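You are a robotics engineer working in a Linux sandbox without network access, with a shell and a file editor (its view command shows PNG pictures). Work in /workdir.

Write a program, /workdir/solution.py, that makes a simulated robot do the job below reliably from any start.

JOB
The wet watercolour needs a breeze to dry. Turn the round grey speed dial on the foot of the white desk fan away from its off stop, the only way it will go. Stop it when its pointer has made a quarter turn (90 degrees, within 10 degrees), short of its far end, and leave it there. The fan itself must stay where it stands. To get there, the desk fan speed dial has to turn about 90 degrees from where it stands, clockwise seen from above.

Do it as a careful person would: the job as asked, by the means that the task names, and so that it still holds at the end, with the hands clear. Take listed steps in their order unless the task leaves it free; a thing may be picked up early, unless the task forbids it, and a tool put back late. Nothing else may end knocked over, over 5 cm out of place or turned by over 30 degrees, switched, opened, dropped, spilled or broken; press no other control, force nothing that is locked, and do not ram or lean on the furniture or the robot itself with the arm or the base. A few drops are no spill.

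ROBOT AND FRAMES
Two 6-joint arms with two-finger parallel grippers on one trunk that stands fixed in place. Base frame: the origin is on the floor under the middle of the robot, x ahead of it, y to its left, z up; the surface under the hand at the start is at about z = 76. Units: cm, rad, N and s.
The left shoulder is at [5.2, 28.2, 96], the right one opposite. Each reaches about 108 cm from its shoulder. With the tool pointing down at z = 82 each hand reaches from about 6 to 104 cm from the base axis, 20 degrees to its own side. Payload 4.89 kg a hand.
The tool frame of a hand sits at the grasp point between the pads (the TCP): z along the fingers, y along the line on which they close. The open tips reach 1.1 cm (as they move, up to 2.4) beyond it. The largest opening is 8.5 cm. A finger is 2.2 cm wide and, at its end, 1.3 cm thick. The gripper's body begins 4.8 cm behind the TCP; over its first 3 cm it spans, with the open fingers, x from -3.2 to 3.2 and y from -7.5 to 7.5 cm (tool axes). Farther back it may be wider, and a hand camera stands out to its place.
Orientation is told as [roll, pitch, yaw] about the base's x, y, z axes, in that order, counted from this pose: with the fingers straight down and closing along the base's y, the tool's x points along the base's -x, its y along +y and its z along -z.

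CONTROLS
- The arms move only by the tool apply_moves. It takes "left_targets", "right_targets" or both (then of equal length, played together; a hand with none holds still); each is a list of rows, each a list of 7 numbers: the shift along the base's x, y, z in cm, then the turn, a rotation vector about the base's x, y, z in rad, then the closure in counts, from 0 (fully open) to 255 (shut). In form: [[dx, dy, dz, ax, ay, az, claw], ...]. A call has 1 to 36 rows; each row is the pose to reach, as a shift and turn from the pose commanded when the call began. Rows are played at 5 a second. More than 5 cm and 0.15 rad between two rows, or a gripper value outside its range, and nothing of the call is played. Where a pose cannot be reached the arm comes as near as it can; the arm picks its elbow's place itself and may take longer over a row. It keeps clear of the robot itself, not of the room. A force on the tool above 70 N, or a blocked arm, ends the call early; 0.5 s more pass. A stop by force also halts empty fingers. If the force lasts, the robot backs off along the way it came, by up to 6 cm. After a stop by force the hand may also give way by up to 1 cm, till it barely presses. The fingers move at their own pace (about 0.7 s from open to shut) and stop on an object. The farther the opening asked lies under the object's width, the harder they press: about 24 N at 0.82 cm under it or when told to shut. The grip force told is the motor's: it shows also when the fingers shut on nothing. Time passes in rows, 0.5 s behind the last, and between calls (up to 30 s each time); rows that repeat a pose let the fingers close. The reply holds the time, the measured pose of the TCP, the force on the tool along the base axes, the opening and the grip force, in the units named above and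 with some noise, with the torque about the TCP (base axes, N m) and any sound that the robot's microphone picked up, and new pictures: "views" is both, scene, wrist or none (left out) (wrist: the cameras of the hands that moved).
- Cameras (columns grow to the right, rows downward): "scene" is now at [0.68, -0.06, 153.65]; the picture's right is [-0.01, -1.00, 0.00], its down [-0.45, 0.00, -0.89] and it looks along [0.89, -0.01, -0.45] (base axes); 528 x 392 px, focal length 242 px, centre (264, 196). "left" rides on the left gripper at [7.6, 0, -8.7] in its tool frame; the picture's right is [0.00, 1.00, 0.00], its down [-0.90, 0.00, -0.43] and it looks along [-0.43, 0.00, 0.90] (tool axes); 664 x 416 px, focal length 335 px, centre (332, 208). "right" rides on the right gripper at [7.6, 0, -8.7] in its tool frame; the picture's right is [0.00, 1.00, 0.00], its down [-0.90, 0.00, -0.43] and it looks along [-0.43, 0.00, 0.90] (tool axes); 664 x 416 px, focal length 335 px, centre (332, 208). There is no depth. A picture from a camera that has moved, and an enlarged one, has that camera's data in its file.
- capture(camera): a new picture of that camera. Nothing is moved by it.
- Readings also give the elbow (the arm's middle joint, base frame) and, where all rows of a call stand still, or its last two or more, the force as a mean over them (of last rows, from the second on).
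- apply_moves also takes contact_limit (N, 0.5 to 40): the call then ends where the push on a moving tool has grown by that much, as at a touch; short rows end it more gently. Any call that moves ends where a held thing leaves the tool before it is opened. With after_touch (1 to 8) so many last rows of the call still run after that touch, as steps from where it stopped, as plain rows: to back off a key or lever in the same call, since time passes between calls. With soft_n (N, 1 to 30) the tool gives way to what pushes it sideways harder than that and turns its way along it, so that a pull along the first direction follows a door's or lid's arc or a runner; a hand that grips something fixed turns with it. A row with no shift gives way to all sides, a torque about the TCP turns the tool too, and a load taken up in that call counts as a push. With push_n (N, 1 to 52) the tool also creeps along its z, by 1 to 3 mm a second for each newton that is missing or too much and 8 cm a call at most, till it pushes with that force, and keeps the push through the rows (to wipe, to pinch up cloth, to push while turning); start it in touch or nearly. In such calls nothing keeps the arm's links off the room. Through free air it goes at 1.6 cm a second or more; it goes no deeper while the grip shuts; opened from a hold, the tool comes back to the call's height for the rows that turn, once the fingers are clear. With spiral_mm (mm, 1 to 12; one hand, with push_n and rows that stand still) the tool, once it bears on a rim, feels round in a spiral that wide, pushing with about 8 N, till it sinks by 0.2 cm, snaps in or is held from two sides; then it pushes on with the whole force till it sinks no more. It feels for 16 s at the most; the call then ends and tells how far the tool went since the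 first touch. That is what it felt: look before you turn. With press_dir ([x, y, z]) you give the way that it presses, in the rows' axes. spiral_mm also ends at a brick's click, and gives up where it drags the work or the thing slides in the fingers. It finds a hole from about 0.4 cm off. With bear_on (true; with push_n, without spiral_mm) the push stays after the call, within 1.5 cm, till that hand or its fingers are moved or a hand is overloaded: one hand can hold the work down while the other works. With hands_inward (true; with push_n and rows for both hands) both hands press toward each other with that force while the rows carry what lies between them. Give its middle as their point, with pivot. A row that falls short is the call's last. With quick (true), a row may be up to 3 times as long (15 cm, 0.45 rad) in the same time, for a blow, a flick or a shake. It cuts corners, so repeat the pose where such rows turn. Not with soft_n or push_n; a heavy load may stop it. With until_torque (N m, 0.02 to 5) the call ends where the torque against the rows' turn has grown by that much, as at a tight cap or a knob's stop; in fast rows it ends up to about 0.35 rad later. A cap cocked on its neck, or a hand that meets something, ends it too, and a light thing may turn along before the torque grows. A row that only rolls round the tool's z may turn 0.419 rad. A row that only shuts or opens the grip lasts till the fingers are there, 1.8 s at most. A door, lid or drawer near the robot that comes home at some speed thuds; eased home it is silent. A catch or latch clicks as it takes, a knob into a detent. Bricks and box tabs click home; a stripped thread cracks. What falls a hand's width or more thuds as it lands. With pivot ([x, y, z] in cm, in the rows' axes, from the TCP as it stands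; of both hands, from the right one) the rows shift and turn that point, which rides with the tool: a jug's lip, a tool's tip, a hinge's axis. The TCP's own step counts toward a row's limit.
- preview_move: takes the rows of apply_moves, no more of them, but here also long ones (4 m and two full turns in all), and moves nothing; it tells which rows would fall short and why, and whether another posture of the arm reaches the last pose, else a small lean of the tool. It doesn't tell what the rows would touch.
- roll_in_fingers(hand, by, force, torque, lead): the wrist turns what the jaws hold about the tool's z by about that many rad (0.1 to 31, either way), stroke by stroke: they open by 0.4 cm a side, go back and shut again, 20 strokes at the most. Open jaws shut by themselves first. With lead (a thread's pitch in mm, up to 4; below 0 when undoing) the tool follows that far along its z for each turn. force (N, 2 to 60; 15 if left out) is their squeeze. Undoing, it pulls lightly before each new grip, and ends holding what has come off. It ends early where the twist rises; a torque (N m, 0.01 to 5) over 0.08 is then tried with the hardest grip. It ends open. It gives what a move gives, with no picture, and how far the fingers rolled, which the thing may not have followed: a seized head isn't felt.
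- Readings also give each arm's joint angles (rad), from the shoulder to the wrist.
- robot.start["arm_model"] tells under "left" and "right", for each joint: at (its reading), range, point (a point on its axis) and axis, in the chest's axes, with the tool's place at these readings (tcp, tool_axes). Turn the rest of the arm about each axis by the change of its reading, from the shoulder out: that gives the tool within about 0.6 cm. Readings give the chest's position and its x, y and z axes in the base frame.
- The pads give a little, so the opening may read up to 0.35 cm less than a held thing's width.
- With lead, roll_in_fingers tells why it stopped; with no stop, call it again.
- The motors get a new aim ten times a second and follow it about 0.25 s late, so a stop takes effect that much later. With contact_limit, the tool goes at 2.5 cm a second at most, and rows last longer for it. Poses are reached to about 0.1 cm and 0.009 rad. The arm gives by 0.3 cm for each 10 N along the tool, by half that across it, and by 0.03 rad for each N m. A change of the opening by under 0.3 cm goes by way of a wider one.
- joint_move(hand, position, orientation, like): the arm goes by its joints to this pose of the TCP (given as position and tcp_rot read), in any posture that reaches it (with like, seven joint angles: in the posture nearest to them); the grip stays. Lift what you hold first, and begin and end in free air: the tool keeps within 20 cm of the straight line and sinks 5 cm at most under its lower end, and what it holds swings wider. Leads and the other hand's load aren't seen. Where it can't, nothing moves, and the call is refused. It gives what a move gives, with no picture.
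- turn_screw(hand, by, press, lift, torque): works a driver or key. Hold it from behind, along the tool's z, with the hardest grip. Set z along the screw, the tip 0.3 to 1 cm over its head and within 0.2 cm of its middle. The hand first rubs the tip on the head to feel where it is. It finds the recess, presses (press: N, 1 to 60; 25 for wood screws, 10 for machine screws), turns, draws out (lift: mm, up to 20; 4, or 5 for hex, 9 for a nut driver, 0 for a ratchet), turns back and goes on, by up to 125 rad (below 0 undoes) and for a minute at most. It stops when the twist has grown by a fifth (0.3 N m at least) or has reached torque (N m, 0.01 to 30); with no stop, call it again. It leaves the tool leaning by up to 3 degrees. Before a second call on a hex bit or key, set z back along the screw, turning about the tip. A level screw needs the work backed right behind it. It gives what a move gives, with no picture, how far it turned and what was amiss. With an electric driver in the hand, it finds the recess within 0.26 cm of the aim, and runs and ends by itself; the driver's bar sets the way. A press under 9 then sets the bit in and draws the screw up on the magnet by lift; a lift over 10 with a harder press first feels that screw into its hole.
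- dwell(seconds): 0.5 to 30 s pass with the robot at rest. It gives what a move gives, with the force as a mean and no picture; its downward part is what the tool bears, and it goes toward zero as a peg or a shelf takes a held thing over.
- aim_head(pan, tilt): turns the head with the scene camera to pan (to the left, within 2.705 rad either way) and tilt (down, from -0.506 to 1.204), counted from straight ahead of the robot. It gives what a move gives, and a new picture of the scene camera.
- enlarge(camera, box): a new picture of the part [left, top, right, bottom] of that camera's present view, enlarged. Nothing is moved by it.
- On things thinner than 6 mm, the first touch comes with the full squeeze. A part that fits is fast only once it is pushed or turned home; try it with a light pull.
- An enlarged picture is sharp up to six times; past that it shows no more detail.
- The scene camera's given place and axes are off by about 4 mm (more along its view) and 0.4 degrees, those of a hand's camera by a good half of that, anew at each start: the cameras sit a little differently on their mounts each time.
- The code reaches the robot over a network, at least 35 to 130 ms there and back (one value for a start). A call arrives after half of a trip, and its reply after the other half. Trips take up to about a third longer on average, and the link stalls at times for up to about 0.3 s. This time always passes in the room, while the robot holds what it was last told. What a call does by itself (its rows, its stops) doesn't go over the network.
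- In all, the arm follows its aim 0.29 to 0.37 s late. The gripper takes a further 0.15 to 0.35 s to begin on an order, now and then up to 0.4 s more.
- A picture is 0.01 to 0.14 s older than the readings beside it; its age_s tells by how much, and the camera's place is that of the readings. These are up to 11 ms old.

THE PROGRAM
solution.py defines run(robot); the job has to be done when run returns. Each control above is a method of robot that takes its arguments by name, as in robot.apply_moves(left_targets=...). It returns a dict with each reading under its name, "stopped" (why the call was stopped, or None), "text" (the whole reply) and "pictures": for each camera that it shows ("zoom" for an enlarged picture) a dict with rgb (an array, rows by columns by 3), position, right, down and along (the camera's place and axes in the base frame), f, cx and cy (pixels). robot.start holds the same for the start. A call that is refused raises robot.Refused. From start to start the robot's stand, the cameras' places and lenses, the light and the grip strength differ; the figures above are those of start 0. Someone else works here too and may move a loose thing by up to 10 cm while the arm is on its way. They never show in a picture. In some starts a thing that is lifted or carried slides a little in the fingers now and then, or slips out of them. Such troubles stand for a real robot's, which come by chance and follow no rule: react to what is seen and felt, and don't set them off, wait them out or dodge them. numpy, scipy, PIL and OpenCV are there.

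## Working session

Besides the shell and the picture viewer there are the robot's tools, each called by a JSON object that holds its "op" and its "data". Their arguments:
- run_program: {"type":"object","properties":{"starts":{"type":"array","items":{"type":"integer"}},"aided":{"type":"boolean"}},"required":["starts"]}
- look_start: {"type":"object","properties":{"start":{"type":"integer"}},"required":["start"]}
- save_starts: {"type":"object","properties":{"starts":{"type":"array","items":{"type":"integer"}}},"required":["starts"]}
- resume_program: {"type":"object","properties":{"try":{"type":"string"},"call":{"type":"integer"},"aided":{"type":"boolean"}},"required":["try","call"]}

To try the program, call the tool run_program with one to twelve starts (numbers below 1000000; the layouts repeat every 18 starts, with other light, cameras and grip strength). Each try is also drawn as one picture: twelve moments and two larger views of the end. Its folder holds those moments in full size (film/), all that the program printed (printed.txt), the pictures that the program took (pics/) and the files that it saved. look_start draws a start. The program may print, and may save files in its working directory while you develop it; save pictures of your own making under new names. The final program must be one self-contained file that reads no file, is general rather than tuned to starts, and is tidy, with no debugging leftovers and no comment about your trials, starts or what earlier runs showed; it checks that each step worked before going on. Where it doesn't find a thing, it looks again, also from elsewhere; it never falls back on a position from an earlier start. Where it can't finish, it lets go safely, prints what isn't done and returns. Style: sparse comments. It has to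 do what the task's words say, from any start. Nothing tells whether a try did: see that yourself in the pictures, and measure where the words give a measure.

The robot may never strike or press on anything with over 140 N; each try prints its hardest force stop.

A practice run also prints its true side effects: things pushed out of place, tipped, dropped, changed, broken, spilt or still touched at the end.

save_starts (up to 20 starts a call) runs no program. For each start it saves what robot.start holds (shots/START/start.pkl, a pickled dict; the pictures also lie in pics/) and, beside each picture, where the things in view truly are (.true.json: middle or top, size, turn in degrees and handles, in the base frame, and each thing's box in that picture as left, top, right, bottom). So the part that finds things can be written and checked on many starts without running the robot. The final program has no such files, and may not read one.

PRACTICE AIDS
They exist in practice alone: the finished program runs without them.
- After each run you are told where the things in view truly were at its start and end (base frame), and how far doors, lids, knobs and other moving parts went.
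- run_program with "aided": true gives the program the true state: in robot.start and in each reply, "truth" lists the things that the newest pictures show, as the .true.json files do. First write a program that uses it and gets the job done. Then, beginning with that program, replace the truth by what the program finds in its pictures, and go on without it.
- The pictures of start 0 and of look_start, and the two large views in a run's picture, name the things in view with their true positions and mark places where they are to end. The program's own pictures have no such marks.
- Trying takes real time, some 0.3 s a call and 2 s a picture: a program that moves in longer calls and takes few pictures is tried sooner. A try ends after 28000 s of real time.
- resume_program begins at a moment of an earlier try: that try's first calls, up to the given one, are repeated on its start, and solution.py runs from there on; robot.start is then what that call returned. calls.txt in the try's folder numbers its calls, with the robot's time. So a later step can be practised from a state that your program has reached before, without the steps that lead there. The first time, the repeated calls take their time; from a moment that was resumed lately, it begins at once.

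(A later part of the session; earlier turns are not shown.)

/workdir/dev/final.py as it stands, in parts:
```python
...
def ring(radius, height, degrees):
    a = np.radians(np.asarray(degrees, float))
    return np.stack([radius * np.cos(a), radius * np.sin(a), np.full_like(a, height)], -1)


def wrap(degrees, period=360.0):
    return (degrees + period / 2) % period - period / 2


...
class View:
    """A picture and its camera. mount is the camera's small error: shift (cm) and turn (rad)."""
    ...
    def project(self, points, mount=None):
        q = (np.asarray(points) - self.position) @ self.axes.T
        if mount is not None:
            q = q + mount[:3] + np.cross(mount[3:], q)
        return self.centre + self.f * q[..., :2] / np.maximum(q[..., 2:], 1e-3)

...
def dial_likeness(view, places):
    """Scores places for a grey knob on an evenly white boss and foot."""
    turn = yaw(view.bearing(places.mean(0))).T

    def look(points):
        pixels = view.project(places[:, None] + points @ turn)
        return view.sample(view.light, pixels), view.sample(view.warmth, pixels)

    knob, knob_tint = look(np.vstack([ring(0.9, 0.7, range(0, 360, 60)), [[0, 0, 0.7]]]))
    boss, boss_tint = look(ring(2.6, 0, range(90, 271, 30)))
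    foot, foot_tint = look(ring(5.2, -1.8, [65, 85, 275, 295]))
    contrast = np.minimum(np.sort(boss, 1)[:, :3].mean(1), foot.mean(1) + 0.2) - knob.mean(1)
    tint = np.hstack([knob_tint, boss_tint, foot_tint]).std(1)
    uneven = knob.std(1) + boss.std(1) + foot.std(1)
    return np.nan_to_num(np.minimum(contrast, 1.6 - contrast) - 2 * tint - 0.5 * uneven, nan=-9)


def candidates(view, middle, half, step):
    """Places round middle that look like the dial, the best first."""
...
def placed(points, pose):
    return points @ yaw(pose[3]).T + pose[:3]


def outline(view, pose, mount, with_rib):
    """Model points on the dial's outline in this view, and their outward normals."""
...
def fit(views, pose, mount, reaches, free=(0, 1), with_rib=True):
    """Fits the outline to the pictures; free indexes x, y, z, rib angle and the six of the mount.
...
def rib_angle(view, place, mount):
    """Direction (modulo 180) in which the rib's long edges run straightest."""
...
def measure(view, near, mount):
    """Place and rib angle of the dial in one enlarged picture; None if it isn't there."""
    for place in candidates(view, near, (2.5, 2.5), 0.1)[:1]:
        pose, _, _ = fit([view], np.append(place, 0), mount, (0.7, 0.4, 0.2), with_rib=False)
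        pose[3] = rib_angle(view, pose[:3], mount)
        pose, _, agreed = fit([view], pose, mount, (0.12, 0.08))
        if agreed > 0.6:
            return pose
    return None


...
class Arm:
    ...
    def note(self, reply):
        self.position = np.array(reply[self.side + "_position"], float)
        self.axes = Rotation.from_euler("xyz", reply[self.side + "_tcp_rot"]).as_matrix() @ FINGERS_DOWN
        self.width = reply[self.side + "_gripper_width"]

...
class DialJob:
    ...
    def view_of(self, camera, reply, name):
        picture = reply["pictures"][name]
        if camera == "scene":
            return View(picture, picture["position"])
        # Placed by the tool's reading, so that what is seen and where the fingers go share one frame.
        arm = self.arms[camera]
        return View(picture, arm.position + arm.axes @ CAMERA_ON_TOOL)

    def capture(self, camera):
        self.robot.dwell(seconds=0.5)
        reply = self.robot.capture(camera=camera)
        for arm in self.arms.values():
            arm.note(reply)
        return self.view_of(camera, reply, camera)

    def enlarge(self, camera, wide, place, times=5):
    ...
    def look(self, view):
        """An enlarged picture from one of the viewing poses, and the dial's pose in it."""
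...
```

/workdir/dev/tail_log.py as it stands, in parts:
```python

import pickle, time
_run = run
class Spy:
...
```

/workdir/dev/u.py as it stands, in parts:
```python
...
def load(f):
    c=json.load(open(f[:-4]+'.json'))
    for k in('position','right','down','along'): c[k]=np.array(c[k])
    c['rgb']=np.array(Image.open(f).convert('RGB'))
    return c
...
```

{"op": "run_program", "data": {"starts": [100]}}

```text
start 100: the program crashed; ended at 7 s after 5 calls; force stops 0; side effects: none; picture: runs/010_start100/film.png
truly, at the start (base frame, cm): desk fan speed dial middle [91.8, 0.0, 80.7], turned to 0.0 degrees (shut 0.0, open 120.0); yellow brush pen middle [68.0, -16.1, 76.6], turned -92.0 degrees; blue brush pen middle [68.0, -22.1, 76.6], turned -94.0 degrees; green brush pen middle [68.6, -19.3, 76.6], turned -91.0 degrees; black brush pen middle [68.6, -25.1, 76.6], turned -94.0 degrees; eraser middle [77.5, 11.0, 76.6], turned -20.0 degrees; yellow pen cap middle [73.1, -16.0, 76.7], turned -92.0 degrees; blue pen cap middle [73.1, -22.2, 76.7], turned -94.0 degrees; green pen cap middle [73.7, -19.2, 76.7], turned -91.0 degrees; watercolour block middle [66.5, -1.5, 76.5], turned -93.0 degrees; black pen cap middle [73.7, -25.3, 76.7], turned -94.0 degrees; desk fan vanes middle [93.3, 0.0, 97.2], turned to 0.0 degrees (shut 0.0, open 180.0)
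truly, at the end (base frame, cm): desk fan speed dial middle [91.8, 0.0, 80.7], turned to 0.0 degrees (shut 0.0, open 120.0); red brush pen middle [61.1, -46.2, 76.5], turned -156.0 degrees; brown brush pen middle [61.1, -51.6, 76.5], turned -153.0 degrees; stained paper towel middle [71.3, -40.2, 76.4]; black brush pen middle [68.6, -25.1, 76.6], turned -94.0 degrees; blue brush pen middle [68.0, -22.1, 76.6], turned -94.0 degrees; green brush pen middle [68.6, -19.3, 76.6], turned -91.0 degrees
truly, parts that move: desk fan speed dial turns from 0 (shut) to 120 (open) degrees: 0 at the start, 0 to 0 on the way, 0 at the end; desk fan vanes turns from 0 (shut) to 180 (open) degrees: 0 at the start, 0 to 0 on the way, 0 at the end
Traceback (most recent call last):
  File "solution.py", line 534, in run
    _run(SPY)
    ~~~~^^^^^
  File "solution.py", line 497, in run
    job.work()
    ~~~~~~~~^^
  File "solution.py", line 485, in work
    if self.advance():
       ~~~~~~~~~~~~^^
  File "solution.py", line 459, in advance
    self.survey()
    ~~~~~~~~~~~^^
  File "solution.py", line 402, in survey
    self.pose = self.search_desk()
                ~~~~~~~~~~~~~~~~^^
  File "solution.py", line 373, in search_desk
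    pose = self.spot("scene", middle, DESK_HALF)
  File "solution.py", line 358, in spot
    wide = self.capture(camera)
  File "solution.py", line 347, in capture
    arm.note(reply)
    ~~~~~~~~^^^^^^^
  File "solution.py", line 274, in note
    self.position = np.array(reply[self.side + "_position"], float)
                             ~~~~~^^^^^^^^^^^^^^^^^^^^^^^^^
KeyError: 'left_position'
```

```bash
cd /workdir; cat runs/010_start100/trace.txt; python - <<'E'
import pickle
for n,k,r in pickle.load(open('runs/010_start100/log.pkl','rb')): print(n,list(r.keys()), r['text'][:200] if n=='capture' else '')
E
```

```text
2.2 left n=7 {} p=[47.98, 38.03, 111.87] F=[-1.0, 0.5, 0.4] T=[-0.02, -0.01, 0.0] w=4.65 g=0.1 None []
4.5 right n=8 {} p=[47.96, -38.07, 111.98] F=[-1.1, -0.3, -0.5] T=[-0.01, 0.02, -0.02] w=4.75 g=0.0 None []apply_moves ['stopped', 'text', 't', 'left_position', 'left_tcp_rot', 'left_ft_force', 'left_wrist_torque', 'left_gripper_width', 'left_grasp_force', 'left_joint angles', 'left_elbow', 'right_position', 'right_tcp_rot', 'right_ft_force', 'right_wrist_torque', 'right_gripper_width', 'right_grasp_force', 'right_joint angles', 'right_elbow', "left joints allow a turn about the tool's z of", 'chest position', 'chest axes', 'head pan, tilt', 'pictures'] 
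apply_moves ['stopped', 'text', 't', 'left_position', 'left_tcp_rot', 'left_ft_force', 'left_wrist_torque', 'left_gripper_width', 'left_grasp_force', 'left_joint angles', 'left_elbow', 'right_position', 'right_tcp_rot', 'right_ft_force', 'right_wrist_torque', 'right_gripper_width', 'right_grasp_force', 'right_joint angles', 'right_elbow', "right joints allow a turn about the tool's z of", 'chest position', 'chest axes', 'head pan, tilt', 'pictures'] 
aim_head ['stopped', 'text', 't', 'left_position', 'left_tcp_rot', 'left_ft_force', 'left_wrist_torque', 'left_gripper_width', 'left_grasp_force', 'left_joint angles', 'left_elbow', 'right_position', 'right_tcp_rot', 'right_ft_force', 'right_wrist_torque', 'right_gripper_width', 'right_grasp_force', 'right_joint angles', 'right_elbow', 'chest position', 'chest axes', 'head pan, tilt', 'pictures'] 
dwell ['stopped', 'text', 't', 'left_position', 'left_tcp_rot', 'left_ft_force', 'left_mean force', 'left_wrist_torque', 'left_gripper_width', 'left_grasp_force', 'left_joint angles', 'left_elbow', 'right_position', 'right_tcp_rot', 'right_ft_force', 'right_mean force', 'right_wrist_torque', 'right_gripper_width', 'right_grasp_force', 'right_joint angles', 'right_elbow', 'chest position', 'chest axes', 'head pan, tilt', 'pictures'] 
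capture ['stopped', 'text', 'taken', 'pictures'] taken
```

```bash
cd /workdir; python - <<'E'
s=open('dev/final.py').read()
s=s.replace('''        self.robot.dwell(seconds=0.5)
        reply = self.robot.capture(camera=camera)
        for arm in self.arms.values():
            arm.note(reply)
        return self.view_of(camera, reply, camera)
''','''        at_rest = self.robot.dwell(seconds=0.5)
        for arm in self.arms.values():
            arm.note(at_rest)
        return self.view_of(camera, self.robot.capture(camera=camera), camera)
''')
open('dev/final.py','w').write(s)
E
cat dev/final.py dev/tail_log.py > solution.py
```

```text
(no output)
```

{"op": "run_program", "data": {"starts": [100]}}

```text
start 100: the program ran to its end; ended at 205 s after 175 calls; force stops 0; side effects: none; picture: runs/011_start100/film.png
truly, at the start (base frame, cm): desk fan speed dial middle [91.8, 0.0, 80.7], turned to 0.0 degrees (shut 0.0, open 120.0); yellow brush pen middle [68.0, -16.1, 76.6], turned -92.0 degrees; blue brush pen middle [68.0, -22.1, 76.6], turned -94.0 degrees; green brush pen middle [68.6, -19.3, 76.6], turned -91.0 degrees; black brush pen middle [68.6, -25.1, 76.6], turned -94.0 degrees; eraser middle [77.5, 11.0, 76.6], turned -20.0 degrees; yellow pen cap middle [73.1, -16.0, 76.7], turned -92.0 degrees; blue pen cap middle [73.1, -22.2, 76.7], turned -94.0 degrees; green pen cap middle [73.7, -19.2, 76.7], turned -91.0 degrees; watercolour block middle [66.5, -1.5, 76.5], turned -93.0 degrees; black pen cap middle [73.7, -25.3, 76.7], turned -94.0 degrees; desk fan vanes middle [93.3, 0.0, 97.2], turned to 0.0 degrees (shut 0.0, open 180.0)
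truly, at the end (base frame, cm): desk fan speed dial middle [91.8, 0.0, 80.7], turned to 0.0 degrees (shut 0.0, open 120.0); red brush pen middle [61.1, -46.2, 76.5], turned -156.0 degrees; brown brush pen middle [61.1, -51.6, 76.5], turned -153.0 degrees; stained paper towel middle [71.3, -40.2, 76.4]; black brush pen middle [68.6, -25.1, 76.6], turned -94.0 degrees; blue brush pen middle [68.0, -22.1, 76.6], turned -94.0 degrees; green brush pen middle [68.6, -19.3, 76.6], turned -91.0 degrees
truly, parts that move: desk fan speed dial turns from 0 (shut) to 120 (open) degrees: 0 at the start, 0 to 0 on the way, 0 at the end; desk fan vanes turns from 0 (shut) to 180 (open) degrees: 0 at the start, 0 to 0 on the way, 0 at the end; supply box lid turns from 0 (shut) to 125 (open) degrees: -0 at the start, -0 to -0 on the way, -0 at the end
Looking again: the dial is not where it was seen.
Looking again: the dial is not where it was seen.
Looking again: the dial is not where it was seen.
Looking again: the dial is not where it was seen.
Looking again: the dial is not where it was seen.
Looking again: the dial is not where it was seen.
Looking again: the dial is not where it was seen.
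Looking again: the dial is not where it was seen.
Looking again: the dial is not where it was seen.
Looking again: the dial is not where it was seen.
Looking again: the dial is not where it was seen.
Looking again: the dial is not where it was seen.
Not done: no attempts are left. The dial has turned about 0 of 90 degrees.
```

```bash
cd /workdir; head -24 runs/011_start100/trace.txt | cut -c1-220; python - <<'E'
import pickle,numpy as np
from PIL import Image
L=pickle.load(open('runs/011_start100/log.pkl','rb'))
P=[p['rgb'] for n,k,r in L if n in('capture','enlarge') for p in r['pictures'].values()]
P=[np.pad(p,((0,416-p.shape[0]),(0,664-p.shape[1]),(0,0))) for p in P[:9]]
Image.fromarray(np.vstack([np.hstack(P[i*3:i*3+3]) for i in range(3)])).save('dev/a.png')
E
```

```text
2.2 left n=7 {} p=[48.01, 37.97, 111.86] F=[-0.9, 0.5, 0.4] T=[-0.02, 0.0, 0.0] w=4.65 g=0.1 None []
4.5 right n=8 {} p=[47.96, -38.09, 111.98] F=[-0.2, 0.5, -0.5] T=[0.04, 0.0, -0.01] w=4.72 g=0.1 None []
   fit n=1 [90.8   0.18 79.6  -5.  ] [0. 0. 0.] agreed 0.67
12.1 left n=15 {} p=[72.14, 0.1, 100.16] F=[0.1, 0.1, 0.7] T=[-0.01, -0.01, 0.0] w=4.65 g=0.0 None []
   fit n=1 [ 9.174e+01 -2.000e-02  7.960e+01 -3.000e-01] [0. 0. 0.] agreed 0.97
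15.7 left n=2 {'contact_limit': 5} p=[73.38, 0.13, 99.89] F=[-0.8, 0.5, 0.2] T=[0.02, -0.02, -0.03] w=4.65 g=0.0 None []
   fit n=1 [ 9.177e+01 -2.000e-02  7.960e+01 -3.000e-01] [0. 0. 0.] agreed 0.98
21.8 left n=10 {'contact_limit': 5} p=[78.01, 1.88, 94.21] F=[-0.5, -0.2, 0.2] T=[0.0, -0.01, -0.02] w=4.65 g=0.0 None []
24.4 left n=3 {} p=[73.55, 1.79, 99.58] F=[0.5, -0.1, -0.2] T=[0.03, -0.01, -0.01] w=4.65 g=0.1 None []
27.4 left n=10 {'contact_limit': 8} p=[73.27, 0.18, 99.9] F=[-0.5, 0.2, -0.3] T=[-0.02, 0.02, -0.02] w=4.65 g=0.1 None []
28.5 left n=2 {} p=[73.24, 0.05, 100.02] F=[0.0, 0.2, -0.2] T=[0.02, -0.01, 0.01] w=4.65 g=0.1 None []
   fit n=1 [ 9.177e+01 -1.000e-02  7.960e+01 -3.000e-01] [0. 0. 0.] agreed 0.96
31.8 left n=2 {'contact_limit': 5} p=[73.42, 0.09, 99.83] F=[0.0, 0.2, 0.1] T=[0.01, -0.03, -0.02] w=4.65 g=0.0 None []
   fit n=1 [ 9.179e+01  1.000e-02  7.960e+01 -3.000e-01] [0. 0. 0.] agreed 0.98
37.8 left n=10 {'contact_limit': 5} p=[77.79, 1.95, 94.33] F=[0.4, -0.1, 0.4] T=[0.0, 0.02, -0.05] w=4.65 g=0.1 None []
40.7 left n=4 {} p=[73.44, 1.75, 99.59] F=[-0.3, -0.7, -0.2] T=[-0.01, 0.01, 0.03] w=4.65 g=0.2 None []
43.4 left n=10 {'contact_limit': 8} p=[73.27, 0.19, 99.96] F=[0.3, 0.3, 0.2] T=[0.03, 0.02, -0.01] w=4.65 g=0.1 None []
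44.6 left n=2 {} p=[73.36, 0.09, 99.95] F=[-0.3, -0.5, 0.1] T=[0.01, -0.01, 0.01] w=4.65 g=0.0 None []
   fit n=1 [ 9.175e+01 -1.000e-02  7.960e+01 -3.000e-01] [0. 0. 0.] agreed 0.96
47.7 left n=2 {'contact_limit': 5} p=[73.3, 0.01, 99.95] F=[-0.5, -0.8, 0.6] T=[-0.05, 0.0, -0.01] w=4.65 g=0.2 None []
   fit n=1 [ 9.177e+01 -2.000e-02  7.960e+01 -3.000e-01] [0. 0. 0.] agreed 0.97
53.4 left n=10 {'contact_limit': 5} p=[77.72, 1.9, 94.38] F=[-0.3, -0.3, 0.4] T=[0.01, 0.02, -0.02] w=4.65 g=0.1 None []
56.1 left n=3 {} p=[73.21, 1.78, 99.79] F=[0.7, 0.4, 1.0] T=[-0.01, -0.02, 0.01] w=4.65 g=0.0 None []
58.8 left n=10 {'contact_limit': 8} p=[73.49, 0.08, 99.84] F=[0.1, -0.3, -0.6] T=[0.01, 0.0, 0.02] w=4.65 g=0.1 None []
```

View /workdir/dev/a.png

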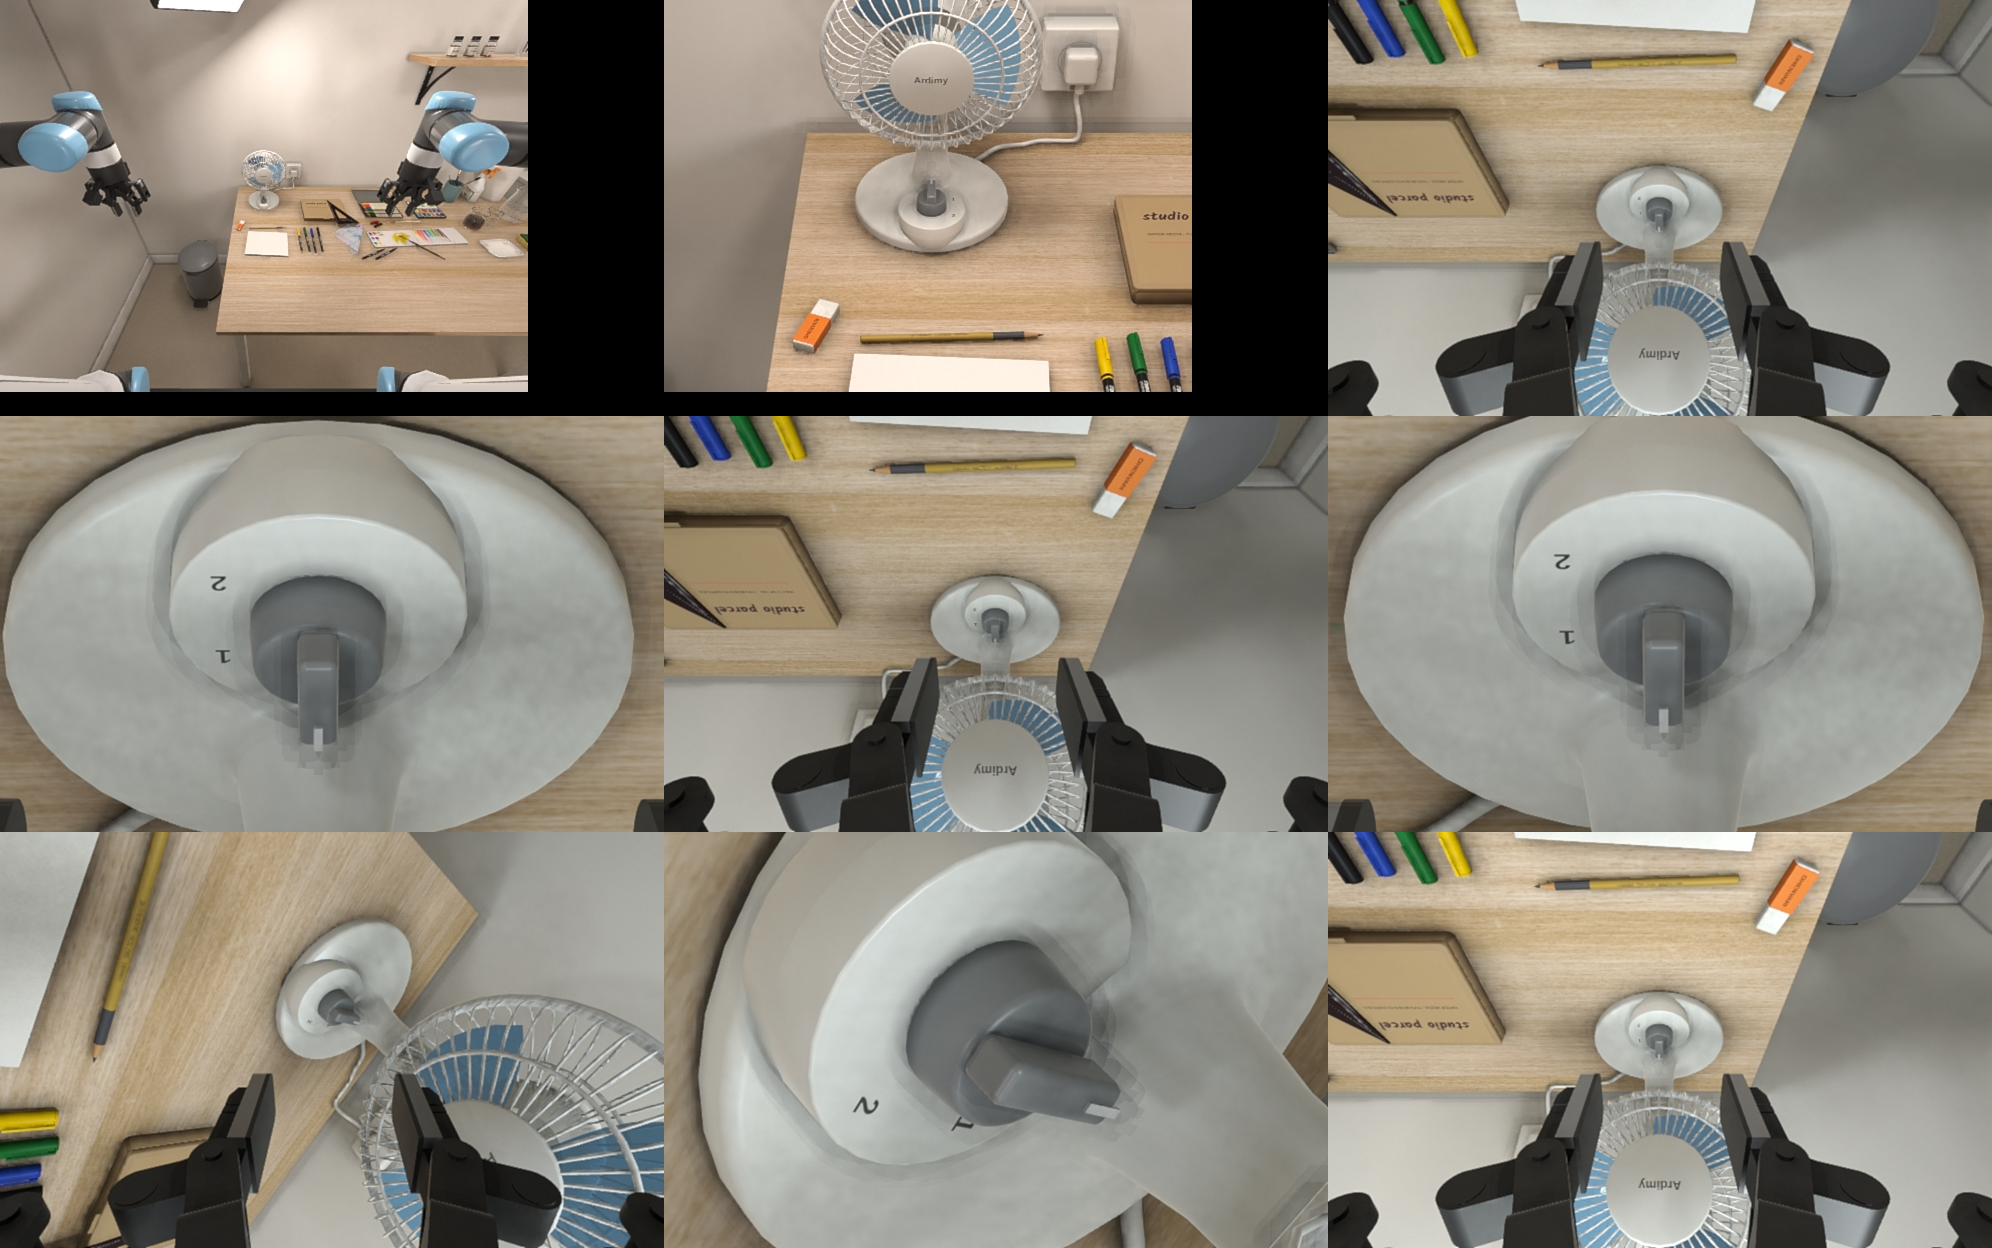

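```bash
cd /workdir; python - <<'E'
s=open('dev/final.py').read()
s=s.replace('''    foot, foot_tint = look(ring(5.2, -1.8, [65, 85, 275, 295]))
''','''    foot, foot_tint = look(ring(5.2, -1.8, [65, 85, 275, 295]))
    foot = np.where(np.isnan(foot), boss[:, :1], foot)
    foot_tint = np.where(np.isnan(foot_tint), boss_tint[:, :1], foot_tint)
''')
open('dev/final.py','w').write(s)
E
cat > dev/t8.py <<'E'
import sys,pickle,time,glob,json;sys.path.insert(0,'dev')
import final as F
from final import *
from multiprocessing import Pool
np.set_printoptions(precision=2,suppress=True,linewidth=220)
Z=np.zeros(6)
def one(f):
    rng=np.random.default_rng(1)
    log=pickle.load(open(f,'rb'));out=[]
    d=np.array(log[1]['truth']['pivot'])
    for l in log:
        if l['tag'] in('pre','in','out'): continue
        v=View(l['zoom'],l['zoom']['position'])
        near=d+np.append(rng.uniform(-1.2,1.2,2),0)
        c=candidates(v,near,(2.5,2.5),0.1)
        if not c: out.append((l['tag'],None));continue
        sc=dial_likeness(v,c[0][None])[0]
        pose,_,_=fit([v],np.append(c[0],0),Z,(0.7,0.4,0.2),with_rib=False)
        pose[3]=rib_angle(v,pose[:3],Z)
        pose,_,ag=fit([v],pose,Z,(.12,.08))
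        out.append((l['tag'],np.r_[sc,c[0][:2]-d[:2],pose[:2]-d[:2],wrap(-pose[3]-l['truth']['now'],180) if l['truth'] else 0,ag]))
    return out
E={}
with Pool(4) as p:
    for o in p.map(one,sorted(glob.glob('runs/00[789]_start*/log.pkl'))):
        for t,x in o: E.setdefault(t,[]).append(x)
for t,x in E.items():
    y=np.array([a for a in x if a is not None])
    print(t,len(x),len(y),'min',y.min(0),'max',y.max(0))
E
nproc; python dev/t8.py
```

```text
2
scene 12 12 min [ 0.5  -1.57 -0.52 -0.83 -0.57 -5.5   0.71] max [0.6  0.03 1.38 1.11 1.4  1.8  0.87]
far 18 18 min [ 0.46 -1.37 -0.02 -0.55 -0.34 -0.2   0.63] max [ 0.55 -0.25  0.68  0.59  0.24  0.5   0.98]
near- 12 12 min [ 0.33 -0.65  0.02 -0.51 -0.23 -0.4   0.47] max [0.45 0.95 0.82 0.53 0.18 0.2  0.97]
near+ 12 12 min [ 0.4  -1.01 -1.12 -0.48 -0.36 -0.2   0.58] max [ 0.48 -0.01  0.38  0.48  0.38  0.7   0.91]
near0 24 24 min [ 0.42 -1.29 -0.41 -0.58 -0.34 -0.4   0.59] max [ 0.51 -0.18  0.67  0.47  0.21  0.5   0.97]
n1 6 6 min [ 0.42 -1.05  0.38 -0.4  -0.3   0.1   0.58] max [0.49 0.05 0.88 0.69 0.28 0.5  0.96]
n2 6 6 min [ 0.44 -0.85 -0.88 -0.19 -0.43 -0.2   0.8 ] max [ 0.5  -0.35 -0.08  0.38  0.35  0.2   0.91]
n0 6 6 min [ 0.46 -1.31  0.08 -0.56 -0.31 -0.2   0.64] max [ 0.52 -0.31  0.68  0.49  0.21  0.4   0.98]
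```

```bash
cd /workdir; cat > dev/t9.py <<'E'
import sys,pickle,time,glob,json;sys.path.insert(0,'dev')
import final as F
from final import *
from PIL import Image
from multiprocessing import Pool
np.set_printoptions(precision=2,suppress=True,linewidth=220)
Z=np.zeros(6)
def one(f):
    rng=np.random.default_rng(1)
    log=pickle.load(open(f,'rb'));out=[]
    d=np.array(log[1]['truth']['pivot'])
    for l in log:
        if l['tag'] in('pre','in','out','scene'): continue
        v=View(l['zoom'],l['zoom']['position'])
        near=d+np.append(rng.uniform(-1.2,1.2,2),0)
        c=candidates(v,near,(2.5,2.5),0.1)
        pose,_,_=fit([v],np.append(c[0],0),Z,(0.7,0.4,0.2),with_rib=False)
        pose[3]=rib_angle(v,pose[:3],Z)
        pose,_,ag=fit([v],pose,Z,(.12,.08))
        p2,m2,ag2=fit([v],pose,Z,(.2,.12,.08),free=(0,1,6))
        im=l['zoom']['rgb'].copy()
        m,n=outline(v,pose,Z,True)
        for q in v.project(placed(m,pose),Z): cv2.circle(im,(int(q[0]),int(q[1])),1,(255,0,0),-1)
        out.append((ag,ag2,m2[2],f[5:16],l['tag'],im))
    return out
with Pool(2) as p: O=sum(p.map(one,sorted(glob.glob('runs/00[789]_start*/log.pkl'))),[])
O.sort(key=lambda o:o[0])
for o in O[:14]: print(o[:5])
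print(np.sort([o[1] for o in O])[:10])
Image.fromarray(np.vstack([np.hstack([o[5] for o in O[i*3:i*3+3]]) for i in range(2)])).save('dev/a.png')
E
python dev/t9.py
```

```text
(np.float64(0.4690265486725664), np.float64(0.9661016949152542), np.float64(-0.9725188817592229), '007_start3/', 'near-')
(np.float64(0.584070796460177), np.float64(0.9224137931034483), np.float64(-0.8510559211978447), '007_start3/', 'near+')
(np.float64(0.584070796460177), np.float64(0.9316239316239316), np.float64(-0.8040186444390613), '009_start9/', 'n1')
(np.float64(0.5892857142857143), np.float64(0.9051724137931034), np.float64(-0.9096920674495141), '007_start3/', 'near0')
(np.float64(0.6017699115044248), np.float64(0.9658119658119658), np.float64(-0.7556165800714467), '007_start9/', 'near-')
(np.float64(0.6153846153846154), np.float64(0.9363636363636364), np.float64(-0.8590460450696055), '007_start3/', 'near0')
(np.float64(0.6283185840707964), np.float64(0.9829059829059829), np.float64(-0.7568971282274041), '007_start7/', 'near-')
(np.float64(0.6283185840707964), np.float64(0.905982905982906), np.float64(-0.6675007751704274), '007_start9/', 'near+')
(np.float64(0.6293103448275862), np.float64(0.9666666666666667), np.float64(-0.7452528472220711), '007_start3/', 'far')
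(np.float64(0.6410256410256411), np.float64(0.975), np.float64(-0.7307683745747108), '009_start9/', 'n0')
(np.float64(0.6460176991150443), np.float64(0.9137931034482759), np.float64(-0.6663208852526488), '007_start7/', 'near+')
(np.float64(0.6460176991150443), np.float64(0.9090909090909091), np.float64(0.6098755879980118), '007_start8/', 'near0')
(np.float64(0.6486486486486487), np.float64(0.9298245614035088), np.float64(-0.6736794935940061), '007_start7/', 'near0')
(np.float64(0.6695652173913044), np.float64(0.8888888888888888), np.float64(-0.6382516334870817), '007_start7/', 'near0')
[0.88 0.88 0.89 0.89 0.89 0.89 0.89 0.89 0.89 0.89]
```

View /workdir/dev/a.png

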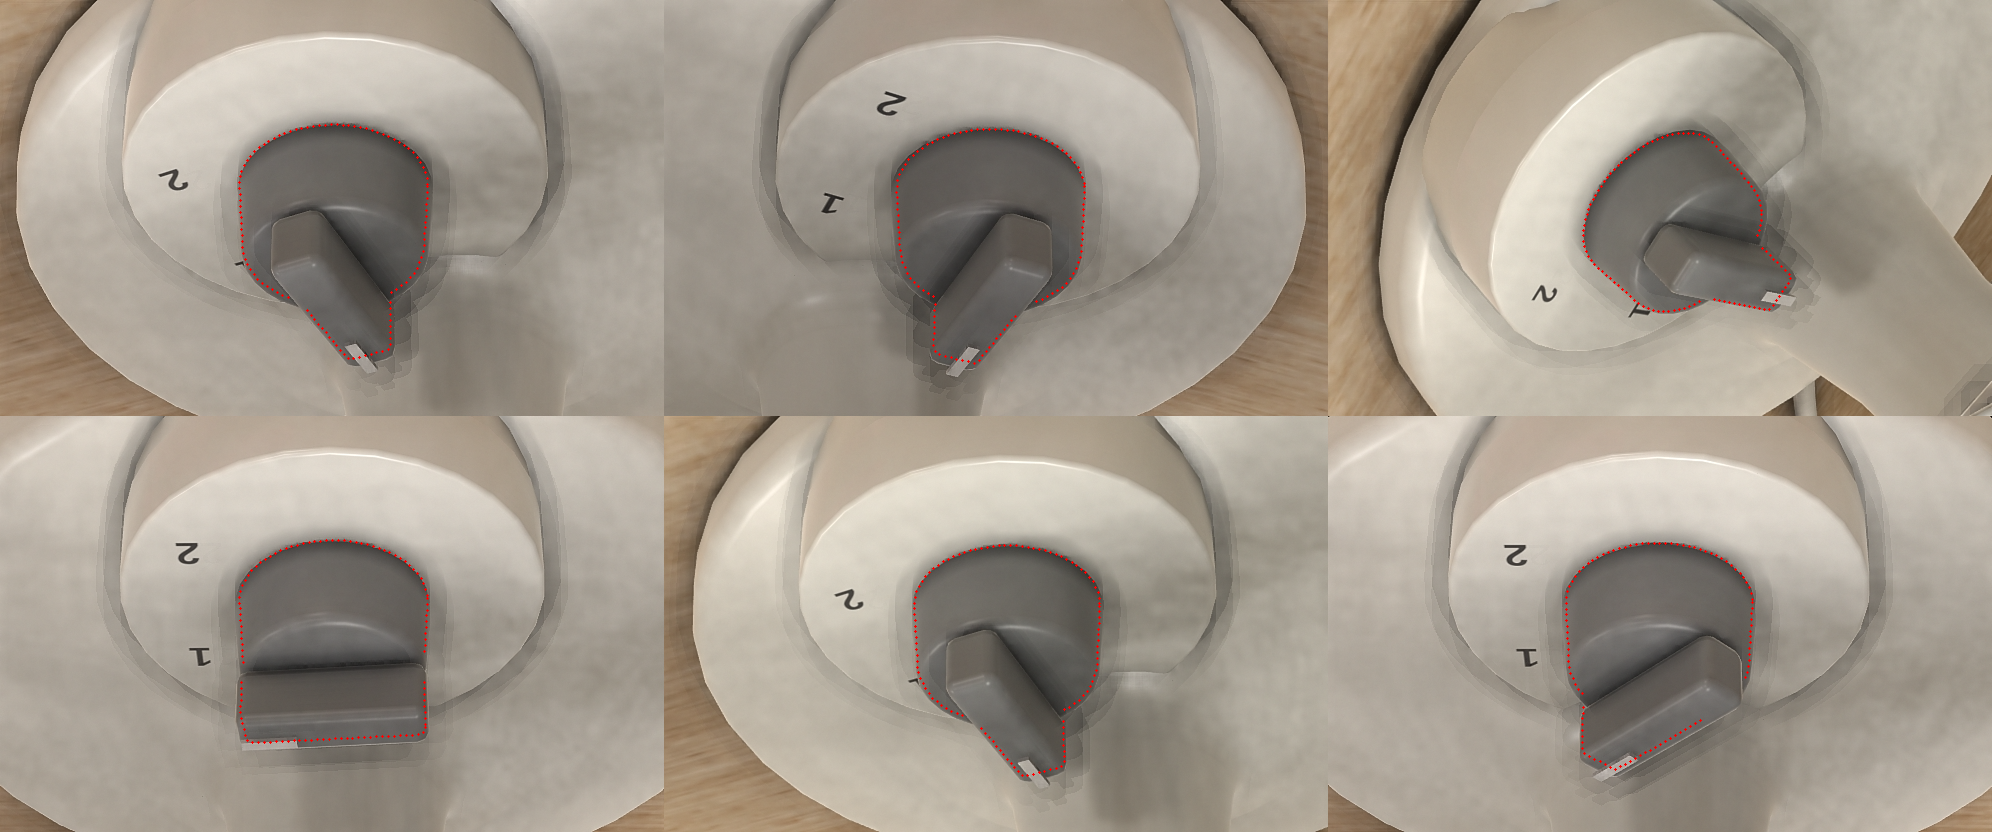

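```bash
cd /workdir; python - <<'E'
s=open('dev/final.py').read()
s=s.replace('''        pose, _, agreed = fit([view], pose, mount, (0.12, 0.08))
''','''        pose, _, agreed = fit([view], pose, mount, (0.2, 0.12, 0.08), free=(0, 1, 6))
''')
open('dev/final.py','w').write(s)
s=open('dev/tail_log.py').read()
s=s.replace("import pickle, time","import pickle, time\nnp.set_printoptions(precision=2, suppress=True)")
open('dev/tail_log.py','w').write(s)
E
cat dev/final.py dev/tail_log.py > solution.py
```

```text
(no output)
```

{"op": "run_program", "data": {"starts": [100]}}

```text
start 100: the program ran to its end; ended at 140 s after 90 calls; force stops 0; side effects: none; picture: runs/012_start100/film.png
truly, at the start (base frame, cm): desk fan speed dial middle [91.8, 0.0, 80.7], turned to 0.0 degrees (shut 0.0, open 120.0); yellow brush pen middle [68.0, -16.1, 76.6], turned -92.0 degrees; blue brush pen middle [68.0, -22.1, 76.6], turned -94.0 degrees; green brush pen middle [68.6, -19.3, 76.6], turned -91.0 degrees; black brush pen middle [68.6, -25.1, 76.6], turned -94.0 degrees; eraser middle [77.5, 11.0, 76.6], turned -20.0 degrees; yellow pen cap middle [73.1, -16.0, 76.7], turned -92.0 degrees; blue pen cap middle [73.1, -22.2, 76.7], turned -94.0 degrees; green pen cap middle [73.7, -19.2, 76.7], turned -91.0 degrees; watercolour block middle [66.5, -1.5, 76.5], turned -93.0 degrees; black pen cap middle [73.7, -25.3, 76.7], turned -94.0 degrees; desk fan vanes middle [93.3, 0.0, 97.2], turned to 0.0 degrees (shut 0.0, open 180.0)
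truly, at the end (base frame, cm): desk fan speed dial middle [91.8, 0.0, 80.7], turned to 96.5 degrees (shut 0.0, open 120.0); red brush pen middle [61.1, -46.2, 76.5], turned -156.0 degrees; brown brush pen middle [61.1, -51.6, 76.5], turned -153.0 degrees; stained paper towel middle [71.3, -40.2, 76.4]; black brush pen middle [68.6, -25.1, 76.6], turned -94.0 degrees; blue brush pen middle [68.0, -22.1, 76.6], turned -94.0 degrees; green brush pen middle [68.6, -19.3, 76.6], turned -91.0 degrees
truly, parts that move: desk fan speed dial turns from 0 (shut) to 120 (open) degrees: 0 at the start, 0 to 96.5 on the way, 96.5 at the end; desk fan vanes turns from 0 (shut) to 180 (open) degrees: 0 at the start, 0 to 162229 on the way, 162229 at the end; supply box lid turns from 0 (shut) to 125 (open) degrees: -0 at the start, -0 to -0 on the way, -0 at the end
The pointer stands at -0.1 degrees.
The pointer stands at 60.0 degrees.
The pointer stands at 90.2 degrees.
The pointer stands at 96.9 degrees.
Done: the dial has made its quarter turn and the fan runs.
```

```bash
cd /workdir; cat runs/012_start100/trace.txt | cut -c1-200
```

```text
2.2 left n=7 {} p=[47.98, 38.03, 111.87] F=[-1.0, 0.5, 0.4] T=[-0.02, -0.01, 0.0] w=4.65 g=0.1 None []
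4.5 right n=8 {} p=[47.96, -38.07, 111.98] F=[-1.1, -0.3, -0.5] T=[-0.01, 0.02, -0.02] w=4.75 g=0.0 None []
   fit n=1 [90.8   0.16 79.6   6.  ] [0.   0.   0.27] agreed 0.74
11.6 left n=15 {} p=[72.11, 0.15, 100.17] F=[-0.2, -0.4, -0.2] T=[0.0, 0.0, 0.03] w=4.65 g=0.0 None []
   fit n=1 [91.79 -0.   79.6  -0.4 ] [ 0.    0.   -0.05] agreed 0.97
14.7 left n=2 {'contact_limit': 5} p=[73.32, 0.14, 99.99] F=[-0.8, 0.5, 0.2] T=[0.02, -0.02, -0.03] w=4.65 g=0.0 None []
   fit n=1 [91.79 -0.03 79.6  -0.4 ] [ 0.    0.   -0.05] agreed 0.98
20.4 left n=10 {'contact_limit': 5} p=[78.07, 1.94, 94.1] F=[-0.5, -0.2, 0.2] T=[0.0, -0.01, -0.02] w=4.65 g=0.0 None []
   fit n=1 [91.85  0.08 79.6  -0.3 ] [ 0.    0.   -0.09] agreed 0.96
26.7 left n=19 {'contact_limit': 5} p=[77.88, -1.78, 94.32] F=[0.7, -0.3, -0.2] T=[-0.03, -0.02, 0.04] w=4.65 g=0.1 None []
   fit n=1 [91.85 -0.03 79.6   0.  ] [ 0.    0.   -0.14] agreed 0.94
31.4 left n=10 {'contact_limit': 5} p=[80.96, 0.14, 94.83] F=[0.4, -0.2, -0.9] T=[0.02, 0.0, 0.02] w=4.65 g=0.1 None []
   fit n=1 [91.78  0.03 79.6  -0.3 ] [ 0.    0.   -0.08] agreed 0.98
   fit n=4 [91.84  0.02 79.66 -0.3 ] [ 0.16 -0.09 -0.11] agreed 0.95
34.9 left n=2 {'contact_limit': 5} p=[81.05, 0.02, 94.93] F=[0.3, -0.7, -0.5] T=[0.01, -0.02, 0.0] w=4.65 g=0.1 None []
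   fit n=1 [91.85  0.   79.66  0.2 ] [ 0.16 -0.09 -0.11] agreed 0.98
41.8 left n=7 {'contact_limit': 5} p=[86.06, -3.03, 86.23] F=[-0.1, 0.5, -1.2] T=[-0.02, 0.0, -0.02] w=4.65 g=0.0 None []
   fit n=2 [91.84  0.01 79.66  0.2 ] [ 0.16 -0.09 -0.11] agreed 0.84
46.5 left n=3 {'contact_limit': 3} p=[90.1, -0.85, 83.01] F=[-1.1, -0.2, -0.3] T=[-0.04, -0.01, -0.02] w=4.65 g=0.2 None []
48.0 left n=2 {'contact_limit': 3} p=[91.27, -0.34, 82.24] F=[0.6, -0.2, -0.4] T=[0.02, 0.0, 0.01] w=4.65 g=0.0 None []
49.2 left n=2 {'contact_limit': 3} p=[91.15, -0.37, 82.25] F=[0.0, -0.4, -0.3] T=[0.01, -0.03, 0.0] w=4.65 g=0.0 None []
51.2 left n=4 {} p=[91.15, -0.36, 82.26] F=[1.9, 0.8, 0.6] T=[0.11, 0.0, -0.02] w=3.07 g=38.5 None []
54.8 left n=14 {'until_torque': 0.25} p=[91.12, 0.29, 82.27] F=[0.5, -0.9, 0.0] T=[0.3, -0.3, -0.03] w=3.02 g=38.9 None []
56.7 left n=4 {} p=[91.11, 0.3, 82.26] F=[0.8, 0.9, -0.1] T=[0.0, -0.01, -0.02] w=4.68 g=0.1 None ['heard: click']
60.5 left n=3 {'contact_limit': 5} p=[86.04, 3.1, 86.26] F=[-0.6, 0.4, -0.6] T=[-0.01, 0.01, 0.01] w=4.68 g=0.0 None []
65.6 left n=7 {'contact_limit': 5} p=[81.22, -0.12, 94.75] F=[-0.2, -0.1, 0.4] T=[0.0, 0.01, -0.01] w=4.68 g=0.1 None []
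   fit n=1 [ 91.86  -0.05  79.66 -59.9 ] [ 0.16 -0.09 -0.13] agreed 0.92
72.3 left n=5 {'contact_limit': 5} p=[85.48, -1.82, 86.33] F=[-0.5, 0.1, 0.9] T=[0.02, 0.0, 0.03] w=4.68 g=0.0 None []
   fit n=2 [ 91.85  -0.03  79.66 -59.9 ] [ 0.16 -0.09 -0.11] agreed 0.85
76.9 left n=3 {'contact_limit': 3} p=[89.91, -0.45, 83.19] F=[-0.4, 0.6, 0.0] T=[0.01, -0.03, 0.0] w=4.68 g=0.0 None []
78.5 left n=2 {'contact_limit': 3} p=[91.16, -0.3, 82.19] F=[1.0, -0.6, -0.1] T=[0.0, 0.0, -0.01] w=4.68 g=0.0 None []
79.7 left n=2 {'contact_limit': 3} p=[91.14, -0.19, 82.2] F=[0.7, -0.5, -0.2] T=[0.01, 0.0, 0.02] w=4.68 g=0.1 None []
81.7 left n=4 {} p=[91.14, -0.2, 82.19] F=[0.4, -0.6, 1.0] T=[0.0, 0.17, 0.03] w=3.13 g=38.7 None []
84.0 left n=8 {'until_torque': 0.25} p=[91.12, 0.14, 82.2] F=[1.6, -2.5, 0.6] T=[0.03, -0.19, -0.01] w=3.13 g=39.1 None []
86.4 left n=4 {} p=[91.13, 0.22, 82.09] F=[0.3, 0.7, 0.1] T=[-0.02, 0.0, -0.01] w=4.68 g=0.0 None []
90.2 left n=4 {'contact_limit': 5} p=[85.54, 1.65, 86.0] F=[-0.6, 0.9, -1.0] T=[0.01, 0.01, -0.01] w=4.68 g=0.0 None []
95.2 left n=5 {'contact_limit': 5} p=[81.12, 0.02, 95.09] F=[0.8, -0.2, 0.0] T=[-0.01, 0.01, 0.02] w=4.68 g=0.1 None []
   fit n=1 [ 91.82  -0.02  79.66 -90.  ] [ 0.16 -0.09 -0.15] agreed 0.91
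105.4 left n=4 {'contact_limit': 5} p=[85.39, -0.46, 86.36] F=[0.2, 0.8, 0.3] T=[0.04, 0.01, -0.01] w=4.68 g=0.0 None []
   fit n=2 [ 91.81  -0.02  79.66 -90.  ] [ 0.16 -0.09 -0.11] agreed 0.91
110.0 left n=3 {'contact_limit': 3} p=[89.86, -0.15, 83.03] F=[0.1, -0.7, -0.4] T=[0.0, 0.0, -0.02] w=4.68 g=0.0 None []
111.5 left n=2 {'contact_limit': 3} p=[91.08, -0.08, 82.13] F=[0.9, -0.3, -0.7] T=[0.0, 0.04, -0.01] w=4.68 g=0.0 None []
112.7 left n=2 {'contact_limit': 3} p=[91.06, -0.07, 82.17] F=[0.1, 0.1, -0.5] T=[-0.01, -0.04, -0.02] w=4.68 g=0.1 None []
114.9 left n=4 {} p=[91.06, -0.07, 82.17] F=[0.2, 0.9, 0.3] T=[-0.01, -0.06, 0.02] w=3.07 g=39.3 None []
116.4 left n=4 {'until_torque': 0.25} p=[91.04, -0.01, 82.17] F=[0.0, 0.6, 0.0] T=[-0.03, 0.11, -0.04] w=3.07 g=38.8 None []
118.6 left n=4 {} p=[91.04, -0.02, 82.17] F=[-0.4, 0.0, -0.1] T=[0.02, 0.01, 0.02] w=4.63 g=0.1 None []
122.3 left n=4 {'contact_limit': 5} p=[85.18, 0.3, 86.09] F=[-0.2, 0.8, 0.4] T=[0.0, -0.01, 0.0] w=4.63 g=0.1 None []
127.2 left n=4 {'contact_limit': 5} p=[81.05, -0.03, 94.74] F=[-0.1, -0.4, 0.7] T=[-0.02, 0.01, 0.02] w=4.63 g=0.1 None []
   fit n=1 [91.83 -0.03 79.66 83.5 ] [ 0.16 -0.09 -0.11] agreed 0.91
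133.9 left n=3 {} p=[77.03, -0.01, 100.25] F=[-0.3, -0.3, 0.5] T=[0.0, -0.05, -0.04] w=4.63 g=0.0 None []
136.3 left n=3 {'contact_limit': 8} p=[73.31, -0.2, 100.16] F=[0.7, 0.6, -0.2] T=[-0.01, 0.0, 0.04] w=4.63 g=0.1 None []
140.1 left n=15 {} p=[48.08, 37.88, 112.12] F=[-0.1, 0.5, -0.2] T=[0.0, 0.0, 0.03] w=4.63 g=0.1 None []
```

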